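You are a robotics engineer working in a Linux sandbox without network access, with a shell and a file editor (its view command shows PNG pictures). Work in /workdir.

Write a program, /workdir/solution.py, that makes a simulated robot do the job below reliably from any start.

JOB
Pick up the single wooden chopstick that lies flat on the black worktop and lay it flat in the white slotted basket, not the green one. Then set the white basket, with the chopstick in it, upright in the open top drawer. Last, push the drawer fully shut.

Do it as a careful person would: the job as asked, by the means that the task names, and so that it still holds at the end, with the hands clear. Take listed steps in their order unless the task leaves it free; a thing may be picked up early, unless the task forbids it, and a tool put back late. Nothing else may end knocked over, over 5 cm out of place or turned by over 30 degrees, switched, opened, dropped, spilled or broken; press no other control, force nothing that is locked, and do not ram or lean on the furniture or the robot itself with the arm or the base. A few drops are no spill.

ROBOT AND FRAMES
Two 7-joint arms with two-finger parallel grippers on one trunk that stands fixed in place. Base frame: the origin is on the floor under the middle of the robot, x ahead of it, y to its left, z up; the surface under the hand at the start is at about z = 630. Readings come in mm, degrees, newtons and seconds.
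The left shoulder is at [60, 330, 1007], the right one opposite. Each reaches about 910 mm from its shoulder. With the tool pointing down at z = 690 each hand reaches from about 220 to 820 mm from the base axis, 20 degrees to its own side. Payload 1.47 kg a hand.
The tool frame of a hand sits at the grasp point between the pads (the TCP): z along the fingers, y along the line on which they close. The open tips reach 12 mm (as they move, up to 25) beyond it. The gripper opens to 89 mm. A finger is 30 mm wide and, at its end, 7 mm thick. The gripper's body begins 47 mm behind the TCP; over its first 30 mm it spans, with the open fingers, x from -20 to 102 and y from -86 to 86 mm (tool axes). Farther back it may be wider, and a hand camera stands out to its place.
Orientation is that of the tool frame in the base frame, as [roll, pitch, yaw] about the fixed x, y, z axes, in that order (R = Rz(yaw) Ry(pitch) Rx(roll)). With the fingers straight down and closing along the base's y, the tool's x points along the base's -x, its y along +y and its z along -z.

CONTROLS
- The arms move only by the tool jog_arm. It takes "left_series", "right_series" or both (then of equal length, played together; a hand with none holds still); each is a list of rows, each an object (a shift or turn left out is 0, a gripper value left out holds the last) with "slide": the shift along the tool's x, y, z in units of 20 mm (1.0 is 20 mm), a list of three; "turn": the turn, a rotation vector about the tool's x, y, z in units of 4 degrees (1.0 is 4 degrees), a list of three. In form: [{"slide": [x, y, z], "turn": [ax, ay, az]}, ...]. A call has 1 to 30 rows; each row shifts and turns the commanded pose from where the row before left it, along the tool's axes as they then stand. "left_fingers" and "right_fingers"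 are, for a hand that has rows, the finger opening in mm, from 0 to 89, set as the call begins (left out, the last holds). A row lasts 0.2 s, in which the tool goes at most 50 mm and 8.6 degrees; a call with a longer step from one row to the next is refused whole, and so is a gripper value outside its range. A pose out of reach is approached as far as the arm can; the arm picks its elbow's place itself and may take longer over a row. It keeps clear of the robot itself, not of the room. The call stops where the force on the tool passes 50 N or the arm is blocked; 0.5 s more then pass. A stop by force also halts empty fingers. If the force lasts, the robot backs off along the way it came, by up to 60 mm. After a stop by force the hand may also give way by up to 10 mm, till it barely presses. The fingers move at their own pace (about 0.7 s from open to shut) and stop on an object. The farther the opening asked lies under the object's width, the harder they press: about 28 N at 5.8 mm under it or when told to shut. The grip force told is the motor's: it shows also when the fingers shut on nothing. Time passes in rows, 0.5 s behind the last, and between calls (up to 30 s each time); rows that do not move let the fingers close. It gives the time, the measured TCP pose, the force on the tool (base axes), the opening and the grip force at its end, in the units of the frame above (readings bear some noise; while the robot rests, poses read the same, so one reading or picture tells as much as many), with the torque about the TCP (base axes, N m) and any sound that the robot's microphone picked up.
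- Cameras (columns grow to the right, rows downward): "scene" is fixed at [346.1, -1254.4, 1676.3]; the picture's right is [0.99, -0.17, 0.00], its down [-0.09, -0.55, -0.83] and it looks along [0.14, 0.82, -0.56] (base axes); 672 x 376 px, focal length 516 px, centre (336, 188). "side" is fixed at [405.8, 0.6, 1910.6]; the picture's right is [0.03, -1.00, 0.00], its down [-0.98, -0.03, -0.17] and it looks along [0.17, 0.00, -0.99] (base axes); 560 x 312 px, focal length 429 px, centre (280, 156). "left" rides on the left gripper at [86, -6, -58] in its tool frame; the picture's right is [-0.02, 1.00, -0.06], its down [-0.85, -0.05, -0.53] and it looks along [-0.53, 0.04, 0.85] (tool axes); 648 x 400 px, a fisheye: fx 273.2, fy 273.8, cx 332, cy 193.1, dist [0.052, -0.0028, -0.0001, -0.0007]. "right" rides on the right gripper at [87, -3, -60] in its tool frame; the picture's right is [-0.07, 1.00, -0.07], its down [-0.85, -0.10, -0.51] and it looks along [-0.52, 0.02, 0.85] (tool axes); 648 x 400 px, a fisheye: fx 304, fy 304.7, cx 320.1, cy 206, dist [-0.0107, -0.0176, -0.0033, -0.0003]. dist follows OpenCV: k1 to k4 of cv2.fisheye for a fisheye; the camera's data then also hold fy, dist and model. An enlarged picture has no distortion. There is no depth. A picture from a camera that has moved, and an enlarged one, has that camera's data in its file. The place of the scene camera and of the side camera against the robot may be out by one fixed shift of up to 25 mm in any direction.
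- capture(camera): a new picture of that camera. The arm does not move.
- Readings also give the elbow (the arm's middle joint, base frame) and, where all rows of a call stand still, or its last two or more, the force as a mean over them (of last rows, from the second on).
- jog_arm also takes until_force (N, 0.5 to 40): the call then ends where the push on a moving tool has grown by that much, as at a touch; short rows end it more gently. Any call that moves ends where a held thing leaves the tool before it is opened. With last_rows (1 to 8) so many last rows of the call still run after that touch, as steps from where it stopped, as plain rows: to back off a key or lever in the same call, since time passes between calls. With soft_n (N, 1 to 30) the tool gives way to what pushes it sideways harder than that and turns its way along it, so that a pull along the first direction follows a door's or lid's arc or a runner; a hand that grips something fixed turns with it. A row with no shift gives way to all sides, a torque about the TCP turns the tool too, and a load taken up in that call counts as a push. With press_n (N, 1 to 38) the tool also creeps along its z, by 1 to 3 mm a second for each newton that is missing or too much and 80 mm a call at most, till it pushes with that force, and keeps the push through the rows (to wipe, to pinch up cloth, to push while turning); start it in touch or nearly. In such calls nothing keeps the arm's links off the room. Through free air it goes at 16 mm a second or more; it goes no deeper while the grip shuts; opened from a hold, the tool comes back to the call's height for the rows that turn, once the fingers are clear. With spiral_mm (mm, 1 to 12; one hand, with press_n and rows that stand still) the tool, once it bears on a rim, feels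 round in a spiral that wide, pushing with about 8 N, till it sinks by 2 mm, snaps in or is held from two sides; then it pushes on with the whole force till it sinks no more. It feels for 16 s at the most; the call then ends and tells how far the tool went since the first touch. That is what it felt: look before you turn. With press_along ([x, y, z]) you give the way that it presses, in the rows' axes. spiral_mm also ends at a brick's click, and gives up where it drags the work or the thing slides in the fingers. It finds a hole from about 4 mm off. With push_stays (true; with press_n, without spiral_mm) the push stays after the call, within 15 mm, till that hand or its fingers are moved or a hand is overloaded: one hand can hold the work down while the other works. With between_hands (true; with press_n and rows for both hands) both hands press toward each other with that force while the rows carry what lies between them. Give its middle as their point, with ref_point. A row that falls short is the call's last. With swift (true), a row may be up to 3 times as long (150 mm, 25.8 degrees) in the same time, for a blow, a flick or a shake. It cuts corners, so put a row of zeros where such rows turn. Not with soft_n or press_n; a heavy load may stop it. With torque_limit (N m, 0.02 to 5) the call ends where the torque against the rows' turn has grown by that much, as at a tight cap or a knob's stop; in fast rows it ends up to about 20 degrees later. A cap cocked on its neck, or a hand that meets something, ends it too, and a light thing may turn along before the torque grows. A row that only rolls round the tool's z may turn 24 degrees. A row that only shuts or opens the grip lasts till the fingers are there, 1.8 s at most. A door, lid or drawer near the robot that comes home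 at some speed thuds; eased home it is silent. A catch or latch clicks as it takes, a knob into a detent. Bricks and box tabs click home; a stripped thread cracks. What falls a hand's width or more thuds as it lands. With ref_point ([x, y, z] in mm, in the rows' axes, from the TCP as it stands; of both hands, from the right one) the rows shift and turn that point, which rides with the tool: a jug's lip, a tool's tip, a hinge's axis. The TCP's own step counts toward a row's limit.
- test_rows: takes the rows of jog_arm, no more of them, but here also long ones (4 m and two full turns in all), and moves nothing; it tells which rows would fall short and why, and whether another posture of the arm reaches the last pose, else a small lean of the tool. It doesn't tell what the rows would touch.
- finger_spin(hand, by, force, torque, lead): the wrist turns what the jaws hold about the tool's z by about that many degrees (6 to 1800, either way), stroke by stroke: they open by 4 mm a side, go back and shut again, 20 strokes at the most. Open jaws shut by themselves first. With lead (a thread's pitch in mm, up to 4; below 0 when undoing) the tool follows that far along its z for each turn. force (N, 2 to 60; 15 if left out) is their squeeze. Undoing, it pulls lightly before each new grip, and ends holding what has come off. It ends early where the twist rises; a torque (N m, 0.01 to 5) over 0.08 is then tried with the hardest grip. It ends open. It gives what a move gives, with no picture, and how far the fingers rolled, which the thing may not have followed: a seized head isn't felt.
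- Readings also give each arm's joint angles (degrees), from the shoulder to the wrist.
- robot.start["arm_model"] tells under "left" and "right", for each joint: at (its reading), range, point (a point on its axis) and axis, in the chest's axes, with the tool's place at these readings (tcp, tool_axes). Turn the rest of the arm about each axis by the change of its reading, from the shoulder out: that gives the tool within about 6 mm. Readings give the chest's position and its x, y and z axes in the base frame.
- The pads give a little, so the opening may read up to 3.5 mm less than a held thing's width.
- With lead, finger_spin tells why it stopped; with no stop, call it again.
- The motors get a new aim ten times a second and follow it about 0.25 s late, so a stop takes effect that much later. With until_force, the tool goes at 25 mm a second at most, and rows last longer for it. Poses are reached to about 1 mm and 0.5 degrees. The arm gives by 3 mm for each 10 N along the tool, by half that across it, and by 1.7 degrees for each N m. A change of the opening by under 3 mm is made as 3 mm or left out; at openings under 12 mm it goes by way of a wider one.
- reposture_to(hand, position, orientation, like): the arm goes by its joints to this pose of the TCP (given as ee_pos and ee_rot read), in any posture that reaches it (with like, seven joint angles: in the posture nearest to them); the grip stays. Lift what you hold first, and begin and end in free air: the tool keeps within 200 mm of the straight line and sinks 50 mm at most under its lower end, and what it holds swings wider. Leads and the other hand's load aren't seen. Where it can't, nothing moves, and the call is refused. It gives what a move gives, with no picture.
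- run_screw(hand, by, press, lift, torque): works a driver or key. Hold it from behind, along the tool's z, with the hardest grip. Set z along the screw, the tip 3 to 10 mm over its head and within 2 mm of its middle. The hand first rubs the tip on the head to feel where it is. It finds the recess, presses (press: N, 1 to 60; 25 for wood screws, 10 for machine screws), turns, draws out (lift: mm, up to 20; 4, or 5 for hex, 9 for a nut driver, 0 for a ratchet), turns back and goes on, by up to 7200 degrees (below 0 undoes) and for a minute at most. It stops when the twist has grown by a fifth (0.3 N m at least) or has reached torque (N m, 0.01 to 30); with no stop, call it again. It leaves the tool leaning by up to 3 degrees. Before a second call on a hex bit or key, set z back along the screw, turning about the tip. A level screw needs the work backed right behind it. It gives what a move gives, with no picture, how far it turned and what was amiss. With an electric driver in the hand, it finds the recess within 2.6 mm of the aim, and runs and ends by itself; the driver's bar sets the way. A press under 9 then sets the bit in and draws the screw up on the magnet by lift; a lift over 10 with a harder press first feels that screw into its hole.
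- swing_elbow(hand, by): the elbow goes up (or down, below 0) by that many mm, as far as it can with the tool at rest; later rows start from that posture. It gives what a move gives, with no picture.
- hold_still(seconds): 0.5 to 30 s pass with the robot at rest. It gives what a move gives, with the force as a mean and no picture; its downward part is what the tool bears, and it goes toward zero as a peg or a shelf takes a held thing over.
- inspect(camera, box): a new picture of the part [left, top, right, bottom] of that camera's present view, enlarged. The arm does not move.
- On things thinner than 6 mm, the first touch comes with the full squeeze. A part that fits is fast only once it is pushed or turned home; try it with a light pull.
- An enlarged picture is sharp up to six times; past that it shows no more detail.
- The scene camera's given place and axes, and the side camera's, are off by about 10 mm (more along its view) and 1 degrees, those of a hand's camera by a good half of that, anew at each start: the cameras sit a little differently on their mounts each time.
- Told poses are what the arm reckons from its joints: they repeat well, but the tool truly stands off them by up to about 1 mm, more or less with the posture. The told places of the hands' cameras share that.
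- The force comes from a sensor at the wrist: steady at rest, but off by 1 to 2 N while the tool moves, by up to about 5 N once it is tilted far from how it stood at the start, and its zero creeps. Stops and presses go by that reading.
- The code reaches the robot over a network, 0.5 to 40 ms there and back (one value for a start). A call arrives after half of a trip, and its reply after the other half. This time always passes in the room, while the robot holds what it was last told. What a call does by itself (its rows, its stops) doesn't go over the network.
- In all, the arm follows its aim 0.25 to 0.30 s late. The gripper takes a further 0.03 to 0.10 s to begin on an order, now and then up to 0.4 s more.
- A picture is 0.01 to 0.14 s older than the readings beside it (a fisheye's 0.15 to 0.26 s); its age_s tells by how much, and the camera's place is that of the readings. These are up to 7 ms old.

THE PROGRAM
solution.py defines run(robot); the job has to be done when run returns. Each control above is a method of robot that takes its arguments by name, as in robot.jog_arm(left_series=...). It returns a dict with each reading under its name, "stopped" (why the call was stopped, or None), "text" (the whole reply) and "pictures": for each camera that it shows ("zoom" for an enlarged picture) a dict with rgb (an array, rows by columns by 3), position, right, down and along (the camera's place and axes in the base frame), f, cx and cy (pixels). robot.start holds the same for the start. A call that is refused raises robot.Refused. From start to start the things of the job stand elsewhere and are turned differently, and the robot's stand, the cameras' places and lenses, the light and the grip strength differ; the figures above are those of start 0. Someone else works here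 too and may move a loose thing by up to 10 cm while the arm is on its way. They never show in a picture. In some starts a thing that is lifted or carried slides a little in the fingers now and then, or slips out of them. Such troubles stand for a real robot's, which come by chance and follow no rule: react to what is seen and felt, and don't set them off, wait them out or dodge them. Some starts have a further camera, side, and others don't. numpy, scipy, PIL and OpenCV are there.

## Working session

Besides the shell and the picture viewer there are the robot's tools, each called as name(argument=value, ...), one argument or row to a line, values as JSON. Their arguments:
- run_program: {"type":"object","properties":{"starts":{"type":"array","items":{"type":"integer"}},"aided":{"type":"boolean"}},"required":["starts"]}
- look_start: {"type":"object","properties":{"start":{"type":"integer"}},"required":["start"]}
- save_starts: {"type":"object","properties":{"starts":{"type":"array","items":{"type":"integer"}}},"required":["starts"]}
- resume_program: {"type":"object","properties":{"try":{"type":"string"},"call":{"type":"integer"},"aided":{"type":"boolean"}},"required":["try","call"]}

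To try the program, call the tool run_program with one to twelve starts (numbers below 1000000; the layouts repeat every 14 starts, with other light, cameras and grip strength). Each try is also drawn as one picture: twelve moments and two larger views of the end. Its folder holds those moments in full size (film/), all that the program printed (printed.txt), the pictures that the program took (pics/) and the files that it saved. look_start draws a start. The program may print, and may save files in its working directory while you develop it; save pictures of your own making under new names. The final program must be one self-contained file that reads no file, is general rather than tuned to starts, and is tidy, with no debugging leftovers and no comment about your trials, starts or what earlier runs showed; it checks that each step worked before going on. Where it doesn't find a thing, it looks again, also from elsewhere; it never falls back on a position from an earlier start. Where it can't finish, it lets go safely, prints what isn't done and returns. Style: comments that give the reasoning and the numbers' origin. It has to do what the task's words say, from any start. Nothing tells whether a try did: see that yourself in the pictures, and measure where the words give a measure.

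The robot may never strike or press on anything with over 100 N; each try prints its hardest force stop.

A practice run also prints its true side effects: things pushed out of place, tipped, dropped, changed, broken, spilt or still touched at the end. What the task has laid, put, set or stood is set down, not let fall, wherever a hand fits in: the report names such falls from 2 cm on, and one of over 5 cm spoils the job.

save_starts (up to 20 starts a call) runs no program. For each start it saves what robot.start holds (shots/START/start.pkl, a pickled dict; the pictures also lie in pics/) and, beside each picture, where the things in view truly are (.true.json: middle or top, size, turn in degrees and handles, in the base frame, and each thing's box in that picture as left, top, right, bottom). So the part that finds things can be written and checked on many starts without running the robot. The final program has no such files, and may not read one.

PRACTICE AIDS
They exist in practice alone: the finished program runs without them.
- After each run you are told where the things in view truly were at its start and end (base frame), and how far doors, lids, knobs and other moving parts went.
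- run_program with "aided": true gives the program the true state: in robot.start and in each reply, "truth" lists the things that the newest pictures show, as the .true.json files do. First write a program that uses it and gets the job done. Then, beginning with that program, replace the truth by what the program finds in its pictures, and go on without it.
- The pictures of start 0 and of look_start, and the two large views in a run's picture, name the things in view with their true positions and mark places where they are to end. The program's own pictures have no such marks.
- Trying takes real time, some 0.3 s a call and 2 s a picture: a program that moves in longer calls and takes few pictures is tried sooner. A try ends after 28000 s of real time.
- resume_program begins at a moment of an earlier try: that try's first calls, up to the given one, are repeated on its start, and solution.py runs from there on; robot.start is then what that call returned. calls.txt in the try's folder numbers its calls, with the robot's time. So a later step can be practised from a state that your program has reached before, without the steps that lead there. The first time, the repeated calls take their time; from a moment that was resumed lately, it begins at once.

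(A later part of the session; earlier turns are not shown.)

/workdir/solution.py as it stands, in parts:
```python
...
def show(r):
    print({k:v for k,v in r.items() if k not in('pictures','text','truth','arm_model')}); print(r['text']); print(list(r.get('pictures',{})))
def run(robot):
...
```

run_program(
  starts=[0],
  aided=true,
)

```text
start 0: the program ran to its end; ended at 3 s after 10 calls; force stops 0; side effects: none; picture: runs/002_start0/film.png
truly, at the start (base frame, mm): chopstick middle [784.0, 301.0, 853.0], turned -28.0 degrees; white basket top [702.0, 18.0, 853.0], turned -99.0 degrees; slotted basket middle [706.0, 18.0, 874.0], turned -99.0 degrees; top drawer inside top [558.0, -400.0, 630.0], turned -96.0 degrees; top drawer middle [548.0, -399.0, 663.0], slid to 280.0 (shut 0.0, open 420.0)
truly, at the end (base frame, mm): chopstick middle [784.0, 301.0, 853.0], turned -28.0 degrees; white basket top [702.0, 18.0, 853.0], turned -99.0 degrees; slotted basket middle [706.0, 18.0, 874.0], turned -99.0 degrees; top drawer inside top [558.0, -400.0, 630.0], turned -96.0 degrees; top drawer middle [548.0, -399.0, 663.0], slid to 280.0 (shut 0.0, open 420.0)
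truly, parts that move: top drawer slides from 0 (shut) to 420 (open) mm: 280 at the start, 280 to 280 on the way, 280 at the end
ves': 'slides', 'axis': [-1.0, 0.1, 0.0], 'now': 280.0, 'shut_open': [0.0, 420.0]}]
{'stopped': None, '2.21 times; it has an f, cx and cy of its own': ''}
2.21 times; it has an f, cx and cy of its own
['zoom']
{'stopped': None, 'every row is in reach': ''}
every row is in reach
[]
{'stopped': None, 'left hand would fall short': 'row 1 (row 1: the arm is stretched; short by 538.0 mm and 0.0 degrees; no clear posture reaches the last pose from here)'}
left hand would fall short: row 1 (row 1: the arm is stretched; short by 538.0 mm and 0.0 degrees; no clear posture reaches the last pose from here)
[]
{'stopped': None, 'time': 2.8, 'left_ee_pos': [582.6, 26.8, 1059.4], 'left_ee_rot': [179.7, -10.4, 173.9], 'left_force': [0.0, 0.1, -0.3], 'left_moment': [-0.03, 0.0, 0.0], 'left_opening': 88.9, 'left_finger_force': 0.0, 'left_joint angles': [27.2, 50.4, 4.8, 25.0, 0.3, 114.3, -155.4], 'left_elbow': [288.1, 206.8, 1152.9], 'left hand out of reach, approached as far as the arm can': 'row 8 (row 8: the arm is stretched; short by 14.0 mm and 1.0 degrees)', 'right_ee_pos': [408.2, -289.3, 1105.5], 'right_ee_rot': [180.0, 0.1, 179.9], 'right_force': [0.1, 0.0, 0.0], 'right_moment': [0.01, 0.01, 0.01], 'right_opening': 88.9, 'right_finger_force': 0.1, 'right_joint angles': [84.3, -47.7, -47.3, 115.1, -33.5, 99.7, -138.1], 'right_elbow': [79.1, -526.0, 1230.1], "left joints allow a turn about the tool's z of": [20.0, -340.0], 'chest position': [0.0, 0.1, 1007.1], 'chest axes': [[1.0, 0.0, -0.0001], [0.0, 1.0, 0.0], [0.0001, 0.0, 1.0]]}
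time: 2.8
left_ee_pos: [582.6, 26.8, 1059.4]
left_ee_rot: [179.7, -10.4, 173.9]
left_force: [0.0, 0.1, -0.3]
left_moment: [-0.03, 0.0, 0.0]
left_opening: 88.9
left_finger_force: 0.0
left_joint angles: [27.2, 50.4, 4.8, 25.0, 0.3, 114.3, -155.4]
left_elbow: [288.1, 206.8, 1152.9]
left hand out of reach, approached as far as the arm can: row 8 (row 8: the arm is stretched; short by 14.0 mm and 1.0 degrees)
right_ee_pos: [408.2, -289.3, 1105.5]
right_ee_rot: [180.0, 0.1, 179.9]
right_force: [0.1, 0.0, 0.0]
right_moment: [0.01, 0.01, 0.01]
right_opening: 88.9
right_finger_force: 0.1
right_joint angles: [84.3, -47.7, -47.3, 115.1, -33.5, 99.7, -138.1]
right_elbow: [79.1, -526.0, 1230.1]
left joints allow a turn about the tool's z of: [20.0, -340.0]
chest position: [0.0, 0.1, 1007.1]
chest axes: [[1.0, 0.0, -0.0001], [0.0, 1.0, 0.0], [0.0001, 0.0, 1.0]]
[]
want [ 700.   18. 1020.] [180. -15. 171.]
{'stopped': None, 'taken': ''}
taken
['left']
```

```bash
cd /workdir; ls -R runs | head -60; head -c 2500 runs/002_start0/printed.txt; cat runs/002_start0/calls.txt; cat runs/002_start0/pics/*zoom.json | head -c 1500
```

```text
runs:
002_start0

runs/002_start0:
calls.txt
film
film.png
pics
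printed.txt
probe.pkl
solution.py

runs/002_start0/film:
00_0s.png
01_0s.png
02_0s.png
03_0s.png
04_0s.png
05_0s.png
06_3s.png
07_3s.png
08_3s.png
09_3s.png
10_3s.png
11_3s.png

runs/002_start0/pics:
000_left.json
000_left.png
000_right.json
000_right.png
000_scene.json
000_scene.png
000_side.json
000_side.png
001_zoom.json
001_zoom.png
002_zoom.json
002_zoom.png
003_zoom.json
003_zoom.png
004_zoom.json
004_zoom.png
008_left.json
008_left.png
009_zoom.json
009_zoom.png
010_zoom.json
010_zoom.png
/workdir/runs/002_start0 ['.link', 'solution.py', 'printed.txt', 'pics'] ['Refused', 'start']
[{'name': 'chopstick', 'centre': [784.0, 301.0, 853.0], 'size': [240.0, 7.0, 7.0], 'yaw': -28.0, 'tilt': 6, 'foot_top_z': [848.0, 858.0]}, {'name': 'white basket', 'top': [702.0, 18.0, 853.0], 'size': [254.0, 82.0], 'yaw': -99.0}, {'name': 'slotted basket', 'centre': [706.0, 18.0, 874.0], 'size': [277.0, 111.0, 48.0], 'yaw': -99.0, 'tilt': 0, 'foot_top_z': [850.0, 898.0]}, {'name': 'top drawer inside', 'top': [558.0, -400.0, 630.0], 'size': [490.0, 380.0], 'yaw': -96.0}, {'name': 'top drawer', 'centre': [548.0, -399.0, 663.0], 'handles': [[295.0, -375.0, 717.0]], 'moves': 'slides', 'axis': [-1.0, 0.1, 0.0], 'now': 280.0, 'shut_open': [0.0, 420.0]}]
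{'stopped': None, '2.21 times; it has an f, cx and cy of its own': ''}
2.21 times; it has an f, cx and cy of its own
['zoom']
{'stopped': None, 'every row is in reach': ''}
every row is in reach
[]
{'stopped': None, 'left hand would fall short': 'row 1 (row 1: the arm is stretched; short by 538.0 mm and 0.0 degrees; no clear posture reaches the last pose from here)'}
left hand would fall short: row 1 (row 1: the arm is stretched; short by 538.0 mm and 0.0 degrees; no clear posture reaches the last pose from here)
[]
{'stopped': None, 'time': 2.8, 'left_ee_pos': [582.6, 26.8, 1059.4], 'left_ee_rot': [179.7, -10.4, 173.9], 'left_force': [0.0, 0.1, -0.3], 'left_moment': [-0.03, 0.0, 0.0], 'left_opening': 88.9, 'left_finger_force': 0.0, 'left_joint angles': [27.2, 50.4, 4.8, 25.0, 0.3, 114.3, -155.4], 'left_elbow': [288.1, 206.8, 1152.9], 'left hand out of reach, approached as far as the arm can': 'row 8 (row 8: the arm is stretched; short by 14.0 mm and 1.0 degrees)', 'right_ee_pos': [408.2, -289.3, 1105.5], 'right_ee_rot': [180.0, 0.1, 179.9], 'right_force': [0.1, 0.0, 0.0], 'right_moment': [0.01, 0.01, 0.01], 'right_opening': 88.9, 'right_finger_force': 0.1, 'right_joint angles': [84.3, -47.7, -47.3, 115.1, -33.5, 99.7, -138.1], 'right_elbow': [79.1, -526.0, 1230.1], "left joints allow a turn about the tool's z of": [20.0, -340.0], 'chest position': [0.0, 0.1, 1007.1], 'chest axes': [[1.0, 0.0, -0.0001], [0.0, 1.0, 0.0], [0.0001, 0.0, 1.0]]}
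time: 2.8
left_ee_pos: [582.6, 26.8, 1059.4]
left_ee_rot: [179.7, -10.4, 173.9]
left_force: [0.0, 0.1, -0.3]
left_moment: [-0.03, 0.0, 0.0]
left_opening: 88.9
left_finger_force: 0.0
left_joint angles: [27.2, 50.4, 4.8, 25.0, 0.3, 114.3, -155.4]
left_elbow: [288.1, 206.8, 1152.9]
left1 0.0 s inspect
2 0.1 s inspect
3 0.1 s inspect
4 0.1 s inspect
5 0.1 s test_rows
6 0.1 s test_rows
7 2.8 s jog_arm
8 2.8 s capture
9 2.8 s inspect
10 2.8 s inspect
{"position": [346.1, -1254.4, 1676.3], "right": [0.9857, -0.1685, 0.0], "down": [-0.0941, -0.5503, -0.8296], "along": [0.1398, 0.8178, -0.5583], "f": 1142.4, "cx": 415.6, "cy": 349.5, "age_s": 0.061}{"position": [405.8, 0.6, 1910.6], "right": [0.0257, -0.9997, 0.0], "down": [-0.9847, -0.0253, -0.1722], "along": [0.1722, 0.0044, -0.9851], "f": 1671.6, "cx": 299.5, "cy": 354.9, "age_s": 0.094}{"position": [405.8, 0.6, 1910.6], "right": [0.0257, -0.9997, 0.0], "down": [-0.9847, -0.0253, -0.1722], "along": [0.1722, 0.0044, -0.9851], "f": 1485.8, "cx": 661.3, "cy": 419.5, "age_s": 0.104}{"position": [346.1, -1254.4, 1676.3], "right": [0.9857, -0.1685, 0.0], "down": [-0.0941, -0.5503, -0.8296], "along": [0.1398, 0.8178, -0.5583], "f": 1103.5, "cx": 327.5, "cy": -25.6, "age_s": 0.065}{"position": [507.3, 29.4, 1131.8], "right": [0.1352, 0.989, 0.0606], "down": [0.9208, -0.148, 0.361], "along": [0.3659, 0.007, -0.9306], "f": 456.2, "cx": 341.1, "cy": 309.1, "age_s": 0.21}{"position": [346.1, -1254.4, 1676.3], "right": [0.9857, -0.1685, 0.0], "down": [-0.0941, -0.5503, -0.8296], "along": [0.1398, 0.8178, -0.5583], "f": 971.1, "cx": 215.7, "cy": 353.4, "age_s": 0.104}
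```

```bash
cd /workdir; cat > mm.py <<'E'
import sys,cv2,numpy as np
# montage: mm.py out cols files...
out=sys.argv[1]; cols=int(sys.argv[2])
ims=[]
for f in sys.argv[3:]:
    im=cv2.imread(f)
    cv2.putText(im,'/'.join(f.split('/')[-3::2]),(5,18),0,0.55,(0,255,255),1); ims.append(im)
h=max(i.shape[0] for i in ims); w=max(i.shape[1] for i in ims)
ims=[cv2.copyMakeBorder(i,0,h-i.shape[0],0,w-i.shape[1],0) for i in ims]
while len(ims)%cols: ims.append(ims[0]*0)
cv2.imwrite(out,np.vstack([np.hstack(ims[i:i+cols]) for i in range(0,len(ims),cols)]))
E
python3 -c "
import cv2,glob
for f in sorted(glob.glob('runs/002_start0/pics/*.png')): print(f,cv2.imread(f).shape)"; python3 mm.py viz/a.png 3 runs/002_start0/pics/0{01,02,03,04,09,10}_zoom.png runs/002_start0/pics/008_left.png
```

```text
runs/002_start0/pics/000_left.png (400, 648, 3)
runs/002_start0/pics/000_right.png (400, 648, 3)
runs/002_start0/pics/000_scene.png (376, 672, 3)
runs/002_start0/pics/000_side.png (312, 560, 3)
runs/002_start0/pics/001_zoom.png (376, 672, 3)
runs/002_start0/pics/002_zoom.png (312, 560, 3)
runs/002_start0/pics/003_zoom.png (312, 560, 3)
runs/002_start0/pics/004_zoom.png (376, 672, 3)
runs/002_start0/pics/008_left.png (400, 648, 3)
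runs/002_start0/pics/009_zoom.png (648, 648, 3)
runs/002_start0/pics/010_zoom.png (376, 672, 3)
```

View /workdir/viz/a.png

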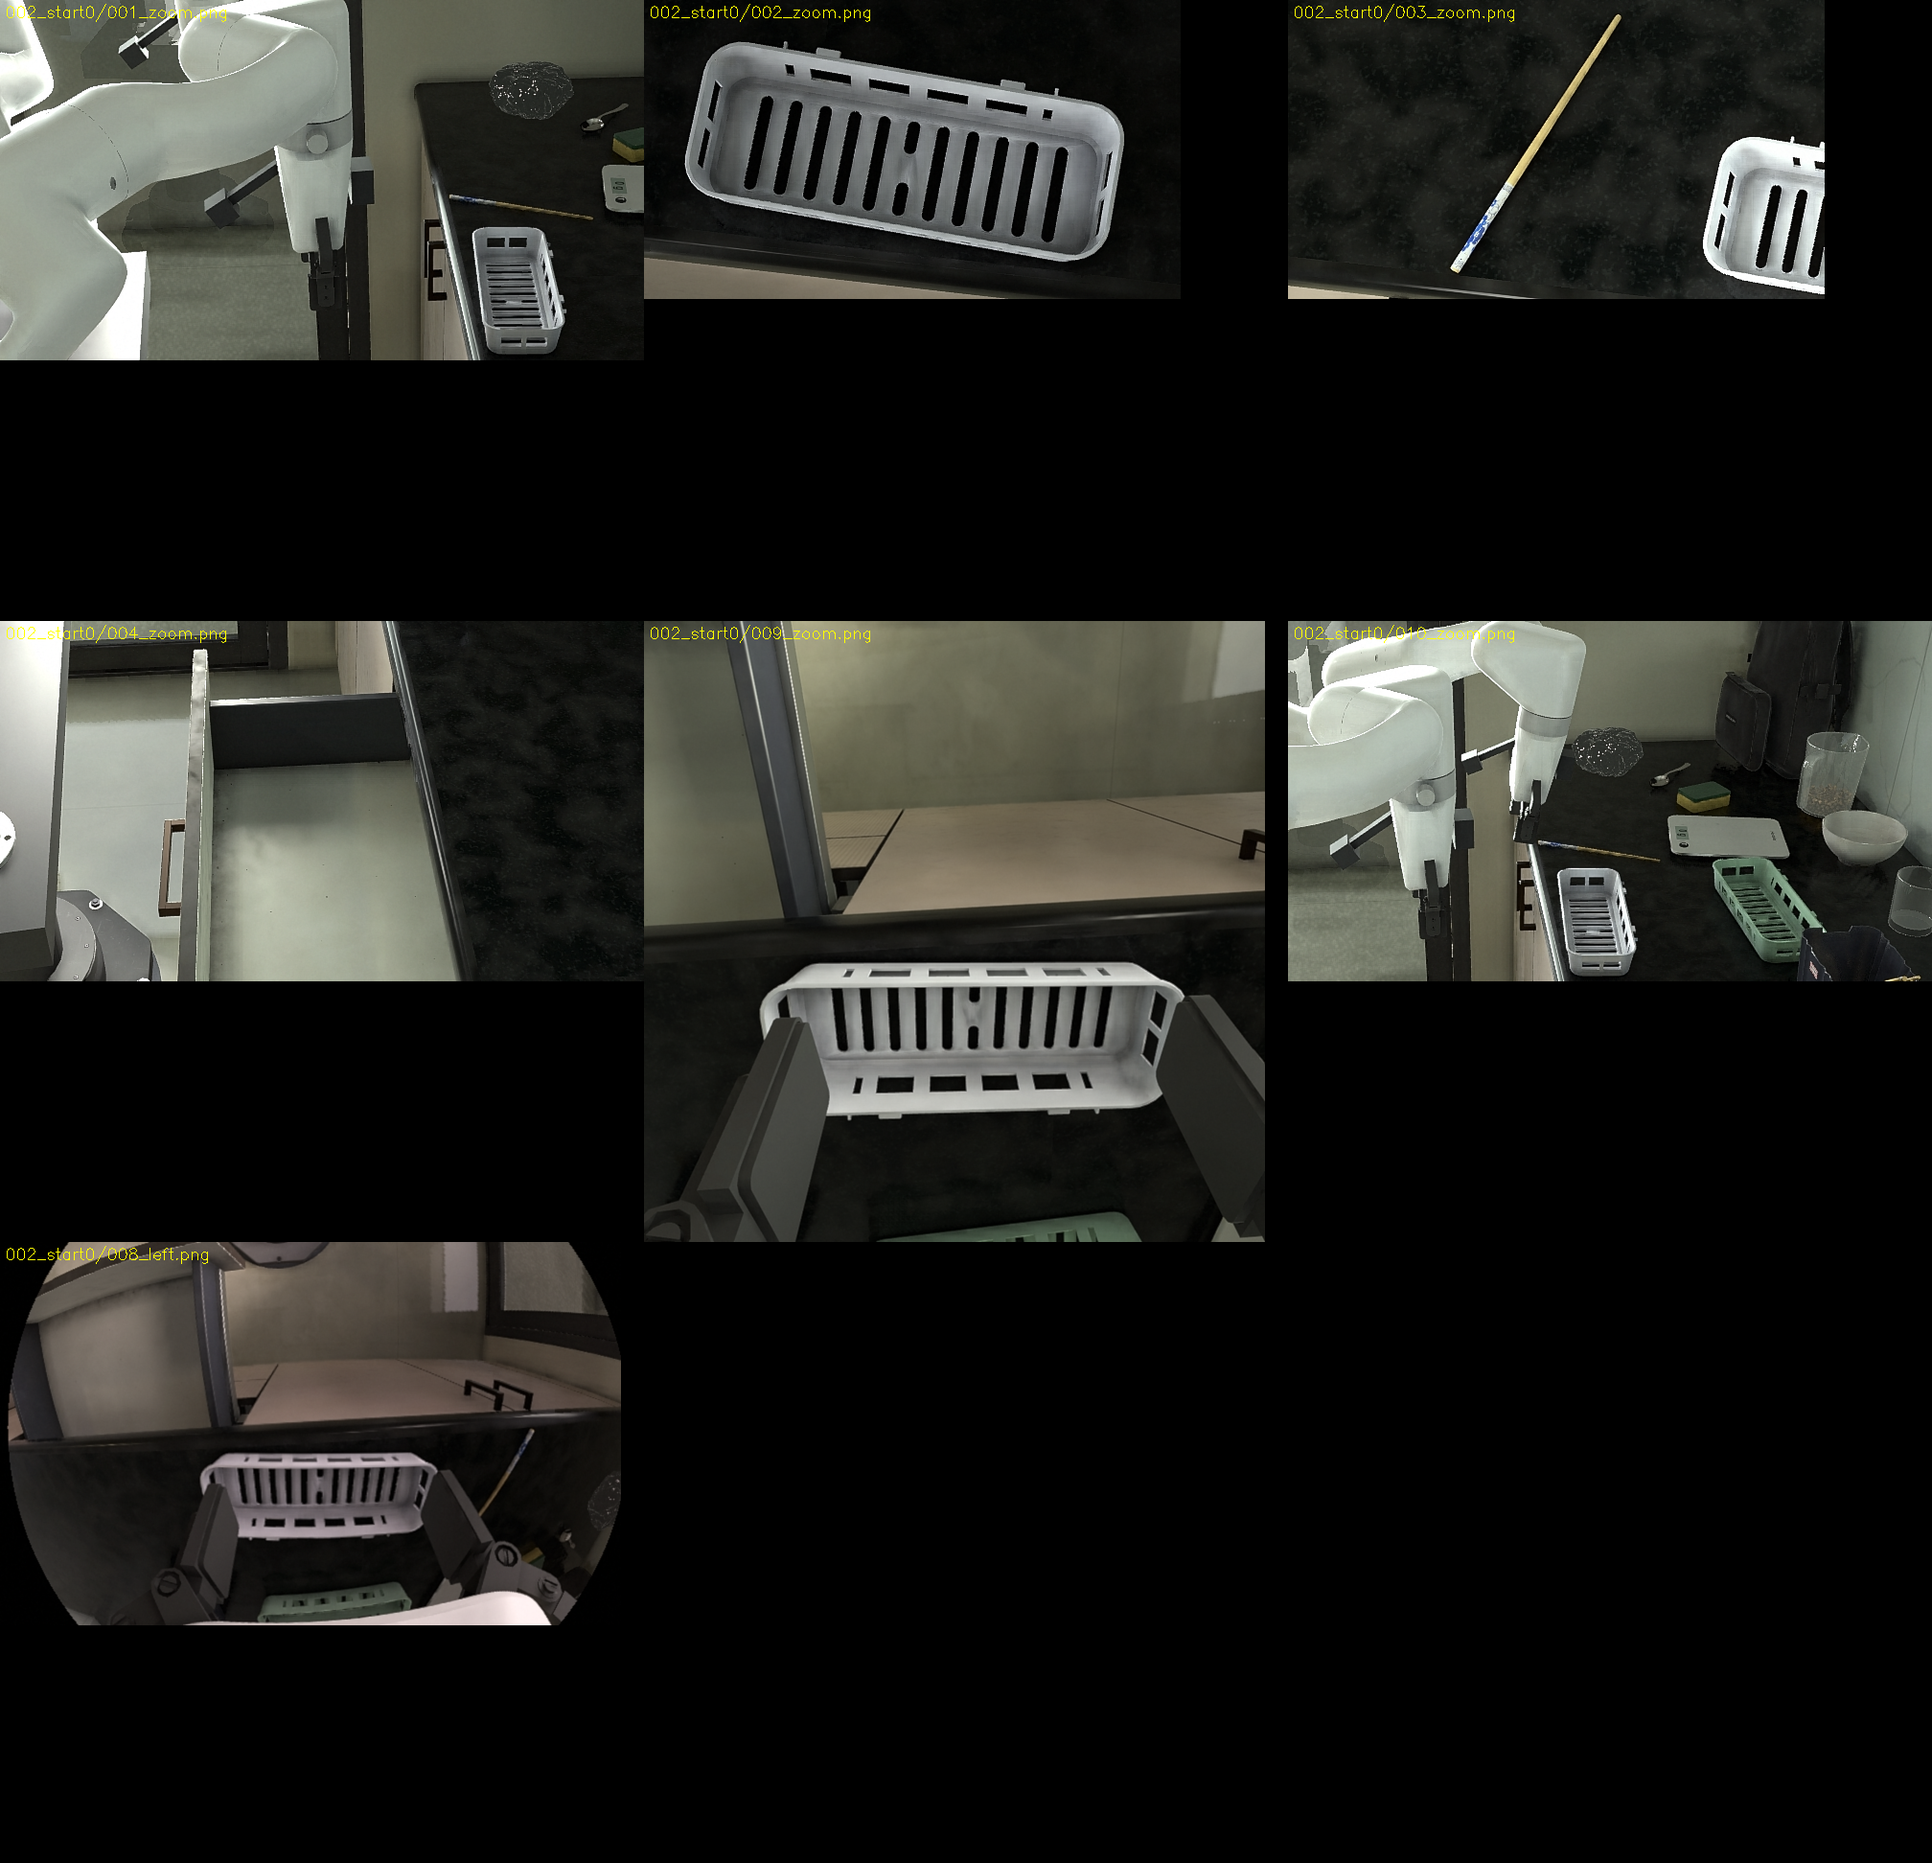

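View /workdir/runs/002_start0/film.png

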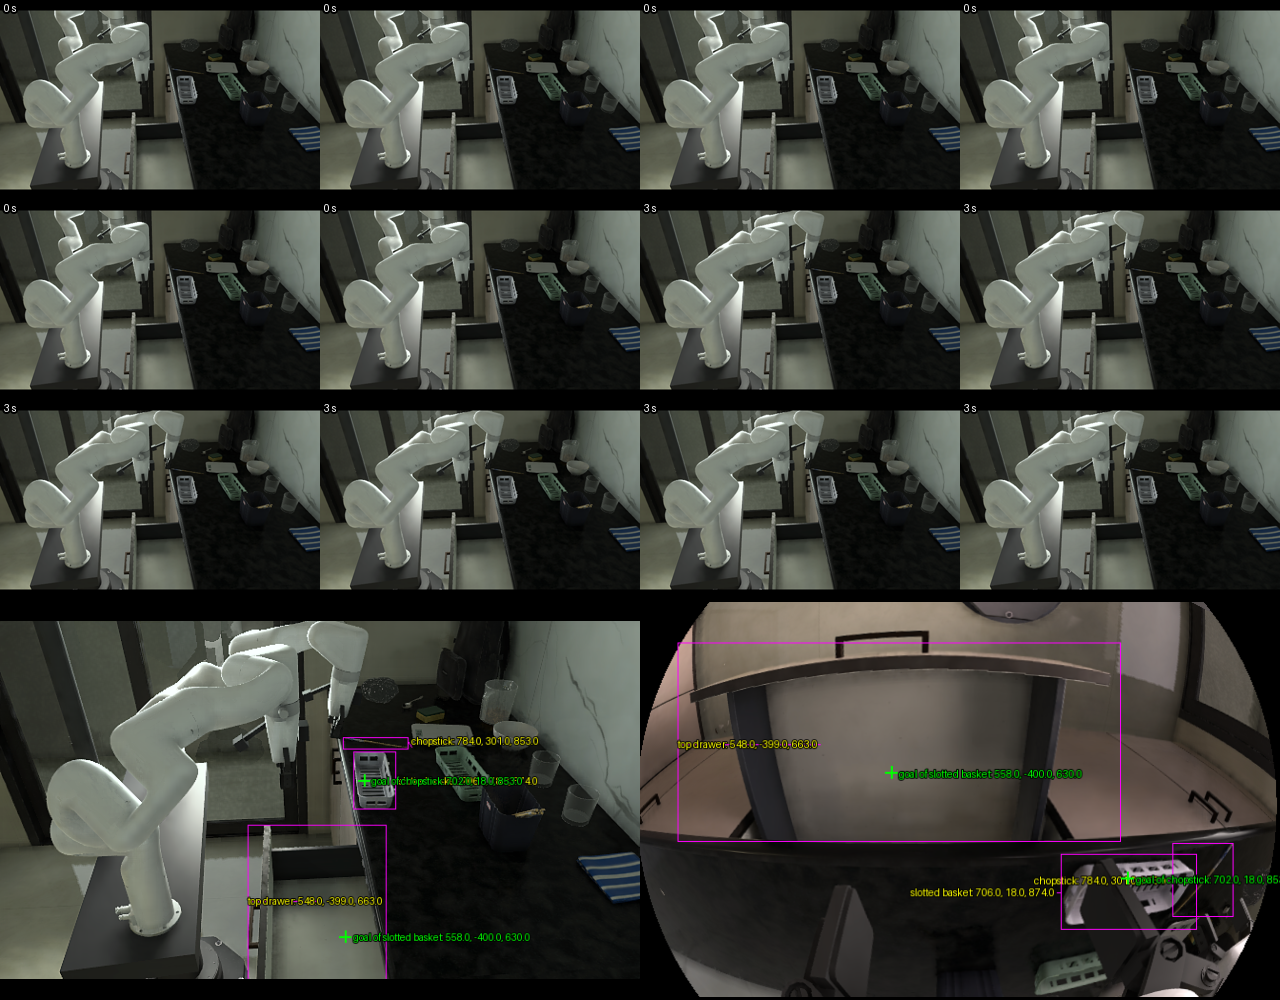

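```bash
cd /workdir; cat > dev.py <<'E'
import json,glob,pickle,numpy as np
def load(s):
    st=pickle.load(open(f'shots/{s}/start.pkl','rb'))
    th={}
    for f in glob.glob(f'shots/{s}/pics/*.true.json'):
        for t in json.load(open(f))['things']: th[t['name']]=t
    return st,th
def kitchen_true(th):
    """origin: handle of the shut drawer; u into cabinet"""
    d=th['top drawer']; h=np.array(d['handles'][0]); c=np.array(th['top drawer inside']['top'])
    u=(c-h)[:2]; a=np.arctan2(u[1],u[0])
    u=np.array([np.cos(a),np.sin(a)])
    return h[:2]+u*d['now'],a,c[2]+220,d['now']
E
python3 - <<'E'
from dev import *
for s in range(14):
    st,th=load(s)
    o,a,z,now=kitchen_true(th)
    R=np.array([[np.cos(a),np.sin(a)],[-np.sin(a),np.cos(a)]])
    f=lambda p:np.round(R@(np.array(p[:2])-o))
    c=th['chopstick'];b=th['slotted basket']
    dl=lambda p,y:round(np.hypot(p[0]-60,p[1]-y))
    print(s,'yaw %.1f/%d'%(np.degrees(a),th['top drawer inside']['yaw']+90),'z',z,b['foot_top_z'][0],'open',now,'robot',f([0,0]),'chop',f(c['centre']),round((c['yaw']-np.degrees(a)+90)%180-90),'basket',f(b['centre']),round((b['yaw']-np.degrees(a)+90)%180-90),'| cL',dl(c['centre'],330),'bL',dl(b['centre'],330),'bR',dl(b['centre'],-330), 'h-c',np.round(np.linalg.norm((np.array(th['top drawer']['handles'][0])-th['top drawer inside']['top'])[:2]),1))
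E
```

```text
0 yaw -5.4/-6 z 850.0 850.0 open 280.0 robot [-609.  345.] chop [143. 719.] -23 basket [ 92. 430.] 86 | cL 725 bL 717 bR 734 h-c 264.2
1 yaw -1.9/-2 z 841.0 841.0 open 280.0 robot [-610.  268.] chop [180. 645.] -89 basket [118. 382.] 11 | cL 743 bL 714 bR 792 h-c 265.2
2 yaw 49.8/50 z 841.0 841.0 open 280.0 robot [-635.  336.] chop [195. 816.] 63 basket [129. 490.] 58 | cL 624 bL 474 bR 1061 h-c 264.7
3 yaw -2.6/-3 z 845.0 845.0 open 307.2 robot [-572.  233.] chop [186. 576.] 30 basket [136. 255.] 68 | cL 713 bL 732 bR 723 h-c 264.3
4 yaw 39.3/39 z 840.0 840.0 open 294.7 robot [-659.  328.] chop [164. 674.] 59 basket [114. 197.] 67 | cL 581 bL 624 bR 949 h-c 265.0
5 yaw 45.0/45 z 845.0 845.0 open 304.4 robot [-637.  287.] chop [254. 404.] -72 basket [117. 304.] 71 | cL 620 bL 509 bR 989 h-c 264.5
6 yaw 2.2/2 z 847.0 847.0 open 280.0 robot [-652.  273.] chop [118. 671.] -84 basket [139. 262.] -6 | cL 701 bL 794 bR 810 h-c 264.2
7 yaw -0.7/-1 z 857.0 857.0 open 254.6 robot [-654.  263.] chop [ 89. 802.] -22 basket [137. 496.] 24 | cL 717 bL 741 bR 919 h-c 264.0
8 yaw -4.5/-5 z 848.0 848.0 open 280.0 robot [-570.  233.] chop [120. 484.] -11 basket [ 90. 207.] -80 | cL 662 bL 722 bR 647 h-c 264.8
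9 yaw 38.0/38 z 843.0 843.0 open 304.0 robot [-644.  286.] chop [130. 693.] 21 basket [128. 410.] -63 | cL 555 bL 531 bR 1019 h-c 265.0
10 yaw 0.9/1 z 847.0 847.0 open 269.3 robot [-612.  309.] chop [250. 613.] -3 basket [146. 197.] -33 | cL 797 bL 821 bR 736 h-c 265.0
11 yaw -1.1/-1 z 841.0 841.0 open 280.0 robot [-615.  312.] chop [138. 830.] -15 basket [139. 234.] -51 | cL 724 bL 811 bR 732 h-c 265.0
12 yaw -0.4/0 z 851.0 851.0 open 261.6 robot [-603.  300.] chop [245. 615.] 81 basket [162. 337.] 66 | cL 790 bL 766 bR 792 h-c 264.0
13 yaw 1.7/2 z 841.0 841.0 open 297.9 robot [-573.  323.] chop [170. 690.] -59 basket [123. 502.] -11 | cL 675 bL 643 bR 823 h-c 264.1
```

```bash
cd /workdir; mkdir -p src; cat > src/core.py <<'E'
import numpy as np, pickle, time, os, cv2
from scipy.spatial.transform import Rotation as Rot
np.set_printoptions(precision=1,suppress=True,linewidth=200)
def rot(axis,deg): return Rot.from_euler(axis,deg,degrees=True).as_matrix()
def tool_axes(yaw,pitch=0,roll=0):
    """yaw: heading of tool -x (where camera looks)"""
    return rot('z',yaw)@np.diag([-1.,1,-1])@rot('x',roll)@rot('y',pitch)
class Kin:
    def __init__(s,start,h):
        m=start['arm_model'][h]; C=np.array(start['chest axes']).T; o=np.array(start['chest position'])
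        s.q0=np.array(m['at']); s.lim=np.array(m['range'])
        s.pt=np.array(m['point'])@C.T+o; ax=np.array(m['axis'])@C.T; s.ax=ax/np.linalg.norm(ax,axis=1)[:,None]
        s.tcp=C@m['tcp']+o; s.R=C@np.array(m['tool_axes']).T
        s.K=np.array([np.cross(np.eye(3),a) for a in s.ax]); s.K2=s.K@s.K
    def fk(s,q):
        q=np.atleast_2d(q); n=len(q); d=np.radians(q-s.q0)
        R=np.tile(np.eye(3),(n,1,1)); t=np.zeros((n,3)); P=np.empty((n,7,3)); A=np.empty((n,7,3))
        for i in range(7):
            P[:,i]=R@s.pt[i]+t; A[:,i]=R@s.ax[i]
            R=R@(np.eye(3)+np.sin(d[:,i])[:,None,None]*s.K[i]+(1-np.cos(d[:,i]))[:,None,None]*s.K2[i])
            t=P[:,i]-R@s.pt[i]
        return R@s.tcp+t,R@s.R,P,A
    def ik(s,p,R,q,it=30):
        q=np.array(np.atleast_2d(q),float); p=np.atleast_2d(p); R=np.reshape(R,(-1,3,3))
        for k in range(it):
            pc,Rc,P,A=s.fk(q)
            e=np.hstack([p-pc,250*Rot.from_matrix(R@Rc.transpose(0,2,1)).as_rotvec()])
            J=np.concatenate([np.cross(A,pc[:,None]-P),250*A],2).transpose(0,2,1)
            Ji=J.transpose(0,2,1)@np.linalg.inv(J@J.transpose(0,2,1)+100*np.eye(6))
            z=np.zeros_like(q); z[:,2]=-0.2*np.radians(q[:,2])*(k<it-6)
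            dq=z+(Ji@(e-(J@z[...,None])[...,0])[...,None])[...,0]
            dq*=np.minimum(1,0.3/(np.abs(dq).max(1)+1e-9))[:,None]
            q=q+np.degrees(dq); q[:,3]=np.maximum(q[:,3],26)
        pc,Rc,P,A=s.fk(q)
        err=np.linalg.norm(np.hstack([p-pc,250*Rot.from_matrix(R@Rc.transpose(0,2,1)).as_rotvec()]),axis=1)
        return q,err
def pose(r,h): return np.array(r[h+'_ee_pos']), Rot.from_euler('xyz',r[h+'_ee_rot'],degrees=True).as_matrix()
def rows(p0,R0,p1,R1,step=40,ang=7):
    rv=Rot.from_matrix(R0.T@R1).as_rotvec()
    n=max(1,int(np.ceil(max(np.linalg.norm(p1-p0)/step,np.degrees(np.linalg.norm(rv))/ang))))
    out=[]
    for i in range(n):
        R=R0@Rot.from_rotvec(rv*i/n).as_matrix()
        out.append({'slide':[float(x) for x in R.T@(p1-p0)/n/20],'turn':[float(x) for x in np.degrees(rv)/n/4]})
    return out
class B:
    def __init__(s,robot):
        s.robot=robot; s.r=robot.start; s.kin={h:Kin(robot.start,h) for h in('left','right')}; s.S={}
        s.T={t['name']:t for t in robot.start.get('truth',[])}
    def note(s,r,h,tag=''):
        s.r=r
        ex={k:v for k,v in r.items() if not any(k.startswith(a) for a in('left_','right_','chest','pictures','text','truth','time')) and v is not None and 'allow a turn' not in k}
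        print(tag,h,'t',r['time'],r[h+'_ee_pos'],r[h+'_ee_rot'],'F',r[h+'_force'],'M',r[h+'_moment'],'o',r[h+'_opening'],r[h+'_finger_force'],'q',r[h+'_joint angles'],ex)
    def go(s,h,p,R=None,step=40,fingers=None,tag='',**k):
        p0,R0=pose(s.r,h); R=R0 if R is None else R
        rr=rows(p0,R0,np.array(p,float),R,step)
        for i in range(0,len(rr),30):
            a={h+'_series':rr[i:i+30]}
            if fingers is not None: a[h+'_fingers']=fingers
            r=s.robot.jog_arm(**a,**k); s.note(r,h,tag)
            if r['stopped']: break
        return r
    def by(s,h,d,**k): return s.go(h,pose(s.r,h)[0]+d,**k)
    def grip(s,h,o,n=4):
        r=s.robot.jog_arm(**{h+'_series':[{}]*n,h+'_fingers':o}); s.note(r,h,'grip'); return r
    def fly(s,h,p,R):
        k=s.kin[h]; q,e=k.ik(p,R,s.r[h+'_joint angles'],50); q=q[0]; q[6]=(q[6]+180)%360-180
        print('ik',q,e)
        try:
            r=s.robot.reposture_to(hand=h,position=[float(x) for x in p],orientation=[float(x) for x in Rot.from_matrix(R).as_euler('xyz',degrees=True)],like=[float(x) for x in q])
            s.note(r,h,'fly'); print('   fk err',k.fk(r[h+'_joint angles'])[0][0]-r[h+'_ee_pos'])
        except s.robot.Refused as ex: print('refused',ex)
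    def pic(s,name,cam,box=None):
        r=s.robot.capture(camera=cam) if box is None else s.robot.inspect(camera=cam,box=[int(b) for b in box])
        p=list(r['pictures'].values())[0]; s.S[name]=dict(pic=p,r={k:v for k,v in s.r.items() if k!='pictures'},truth=r.get('truth'),cam=cam)
        cv2.imwrite(f'my_{name}.png',p['rgb'][:,:,::-1]); pickle.dump(s.S,open('probe.pkl','wb')); return p
    def zoomat(s,name,cam,P,half):
        c=s.robot.start['pictures'][cam]; d=np.array(P)-c['position']; z=d@c['along']
        x=c['cx']+c['f']*(d@c['right'])/z; y=c['cy']+c['f']*(d@c['down'])/z; w=half*c['f']/z
        H,W=c['rgb'].shape[:2]
        return s.pic(name,cam,[max(0,x-w),max(0,y-w),min(W,x+w),min(H,y+w)])
E
cat src/core.py - > solution.py <<'E'
def run(robot):
    b=B(robot); h='left'
    bk=b.T['slotted basket']; zt=bk['foot_top_z'][0]; c=np.array(b.T['white basket']['top']); yaw=bk['yaw']
    print(bk)
    # free spot for touch tests
    spot=np.array([540,610,zt])
    b.fly(h,spot+[0,0,80],tool_axes(40))
    for o in (89,60,40,25,15,6,0):
        b.grip(h,o)
        b.go(h,spot+[0,0,30])
        b.by(h,[0,0,-24],step=0.8,until_force=3,tag='touch%d'%o)
        r=robot.hold_still(seconds=0.6); b.note(r,h,'rest')
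        b.by(h,[0,0,1],tag='up1'); b.by(h,[0,0,1],tag='up1')
        b.go(h,spot+[0,0,40])
    b.go(h,spot+[0,0,100],tool_axes(40))
    for o in (0,25,89):
        b.grip(h,o)
        b.zoomat('g%d'%o,'scene',spot+[0,0,160],130)
        b.pic('f%d'%o,'left')
    b.go(h,spot+[0,0,100],tool_axes(-50))
    b.zoomat('gs','scene',spot+[0,0,180],150)
    b.go(h,spot+[0,0,200],tool_axes(10))
    # views of the basket
    for i,(y,pit,dz) in enumerate([(yaw+90,20,250),(yaw+90,0,200),(yaw+90,-10,160),(yaw,20,250),(yaw+180,20,220),(yaw+180,0,200)]):
        R=tool_axes(y,pit); al=R@np.array([-0.5,0,0.866]); cam=c-al*dz
        b.fly(h,cam-R@np.array([87,0,-60]),R)
        b.pic('b%d'%i,'left'); b.pic('bz%d'%i,'left',[130,10,520,390])
E
```

```text
(no output)
```

run_program(
  starts=[4],
  aided=true,
)

```text
start 4: the program ran to its end; ended at 94 s after 81 calls; force stops 0; side effects: none; picture: runs/003_start4/film.png
truly, at the start (base frame, mm): chopstick middle [417.0, 789.0, 843.0], turned -82.0 degrees; white basket top [678.0, 387.0, 844.0], turned -74.0 degrees; slotted basket middle [681.0, 388.0, 864.0], turned -74.0 degrees; top drawer inside top [695.0, 145.0, 620.0], turned -51.0 degrees; top drawer middle [687.0, 138.0, 654.0], slid to 294.7 (shut 0.0, open 420.0)
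truly, at the end (base frame, mm): chopstick middle [417.0, 789.0, 843.0], turned -82.0 degrees; white basket top [693.0, 381.0, 844.0], turned -73.0 degrees; slotted basket middle [696.0, 382.0, 864.0], turned -73.0 degrees; top drawer inside top [695.0, 145.0, 620.0], turned -51.0 degrees; top drawer middle [687.0, 138.0, 654.0], slid to 294.7 (shut 0.0, open 420.0); chopstick middle [940.0, 497.0, 923.0], turned -51.0 degrees; chopstick middle [948.0, 507.0, 926.0], turned -49.0 degrees; chopstick middle [947.0, 501.0, 923.0], turned 131.0 degrees; chopstick middle [954.0, 507.0, 924.0], turned -51.0 degrees; cutlery holder middle [935.0, 530.0, 903.0], turned -51.0 degrees; chopstick middle [955.0, 513.0, 927.0], turned 129.0 degrees; chopstick middle [961.0, 516.0, 928.0], turned -51.0 degrees; chopstick middle [965.0, 519.0, 922.0], turned 129.0 degrees; chopstick middle [969.0, 524.0, 926.0], turned -51.0 degrees; slotted basket middle [732.0, 752.0, 864.0], turned -48.0 degrees
truly, parts that move: top drawer slides from 0 (shut) to 420 (open) mm: 294.7 at the start, 294.7 to 294.7 on the way, 294.7 at the end; kitchen scale tare button slides from 0 (shut) to 2 (open) mm: -0 at the start, -0 to -0 on the way, -0 at the end
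1, 0.0] o 0.0 22.9 q [-31.5, 21.4, 1.3, 104.0, -0.6, 54.8, -170.1] {}
 left t 68.6 [540.3, 609.6, 941.1] [-179.9, 0.2, -139.7] F [0.0, 0.0, -0.4] M [0.0, 0.0, 0.0] o 0.0 23.4 q [-31.5, 17.3, 1.5, 99.2, -0.5, 63.2, -169.6] {}
grip left t 70.0 [540.3, 609.7, 940.9] [-180.0, 0.2, -139.7] F [0.0, 0.1, -0.1] M [-0.01, 0.0, 0.01] o 0.0 22.7 q [-31.5, 17.4, 1.5, 99.1, -0.5, 63.3, -169.6] {}
grip left t 71.8 [540.3, 609.7, 940.9] [-179.9, 0.2, -139.7] F [0.0, 0.1, -0.1] M [-0.01, -0.01, 0.0] o 25.0 0.1 q [-31.5, 17.4, 1.5, 99.1, -0.5, 63.3, -169.6] {}
grip left t 73.8 [540.3, 609.7, 940.9] [-179.9, 0.2, -139.7] F [0.0, 0.2, -0.2] M [-0.02, 0.01, 0.0] o 88.9 0.1 q [-31.5, 17.4, 1.5, 99.1, -0.5, 63.3, -169.6] {}
 left t 76.1 [540.1, 611.0, 940.6] [-179.9, 0.3, 173.0] F [0.3, 0.0, -0.1] M [0.0, 0.04, 0.01] o 88.9 0.0 q [-81.5, 89.7, 116.5, 92.7, -88.2, 116.2, -175.3] {'left hand out of reach, approached as far as the arm can': 'row 8 (row 8: joint 7 at its end (1 is at the shoulder); short by 0.0 mm and 7.0 degrees)'}
 left t 77.3 [539.8, 609.0, 1039.8] [-180.0, -0.1, -170.1] F [0.0, 0.1, -0.5] M [-0.01, 0.0, 0.0] o 88.9 0.1 q [-75.4, 78.5, 121.7, 79.4, -83.0, 123.0, -160.8] {}
ik [  -9.4   59.1 -172.2   26.  -182.8  131.1 -168.7] [277.5]
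refused it found no way there; nothing moved
ik [  -6.2   27.8    1.5   81.2   -0.8   71.1 -168.6] [0.]
fly left t 80.5 [665.3, 384.1, 957.7] [179.9, 0.0, -163.8] F [0.0, 0.1, -0.1] M [-0.02, 0.0, 0.0] o 88.9 0.0 q [-7.1, 27.8, 2.8, 81.1, -1.5, 71.2, -168.0] {}
   fk err [ 0.1 -0.9 -0.4]
ik [  -4.6   22.8    0.    97.2   -2.6   50.3 -167.1] [0.]
fly left t 81.7 [672.0, 385.2, 922.8] [-179.9, 10.0, -163.9] F [0.0, 0.6, 0.2] M [-0.06, -0.01, -0.01] o 88.9 0.1 q [-6.8, 22.8, 2.5, 97.2, -3.7, 50.2, -166.3] {}
   fk err [-0.2  0.5 -0.3]
ik [  3.6  38.5   0.1  57.5 -18.8  91.  110.5] [0.]
fly left t 87.9 [683.0, 369.3, 1003.8] [180.0, -19.9, 106.1] F [0.0, -0.1, -0.1] M [0.01, 0.0, 0.01] o 88.9 0.1 q [3.9, 38.4, -0.4, 57.7, -18.5, 90.8, 110.6] {}
   fk err [-0.3  0.5 -0.3]
ik [-14.   28.2  -0.6  79.8  21.3  72.7 -95.1] [0.]
fly left t 92.8 [671.5, 409.0, 974.2] [179.9, -19.8, -74.0] F [0.1, 0.0, -0.2] M [-0.01, 0.0, 0.0] o 88.9 0.0 q [-15.6, 28.2, 1.7, 79.7, 20.0, 72.6, -94.3] {}
   fk err [ 0.2 -1.   0.5]
ik [ -4.1  31.3  -0.   75.7   0.   73.  -78.1] [0.]
fly left t 94.0 [681.5, 375.0, 957.1] [179.9, -0.3, -74.1] F [0.1, 0.3, -0.1] M [-0.06, 0.0, 0.01] o 88.9 0.0 q [-4.5, 31.3, 0.4, 75.7, 0.1, 73.0, -78.3] {}
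   fk err [ 0.2 -0.5  0. ]
```

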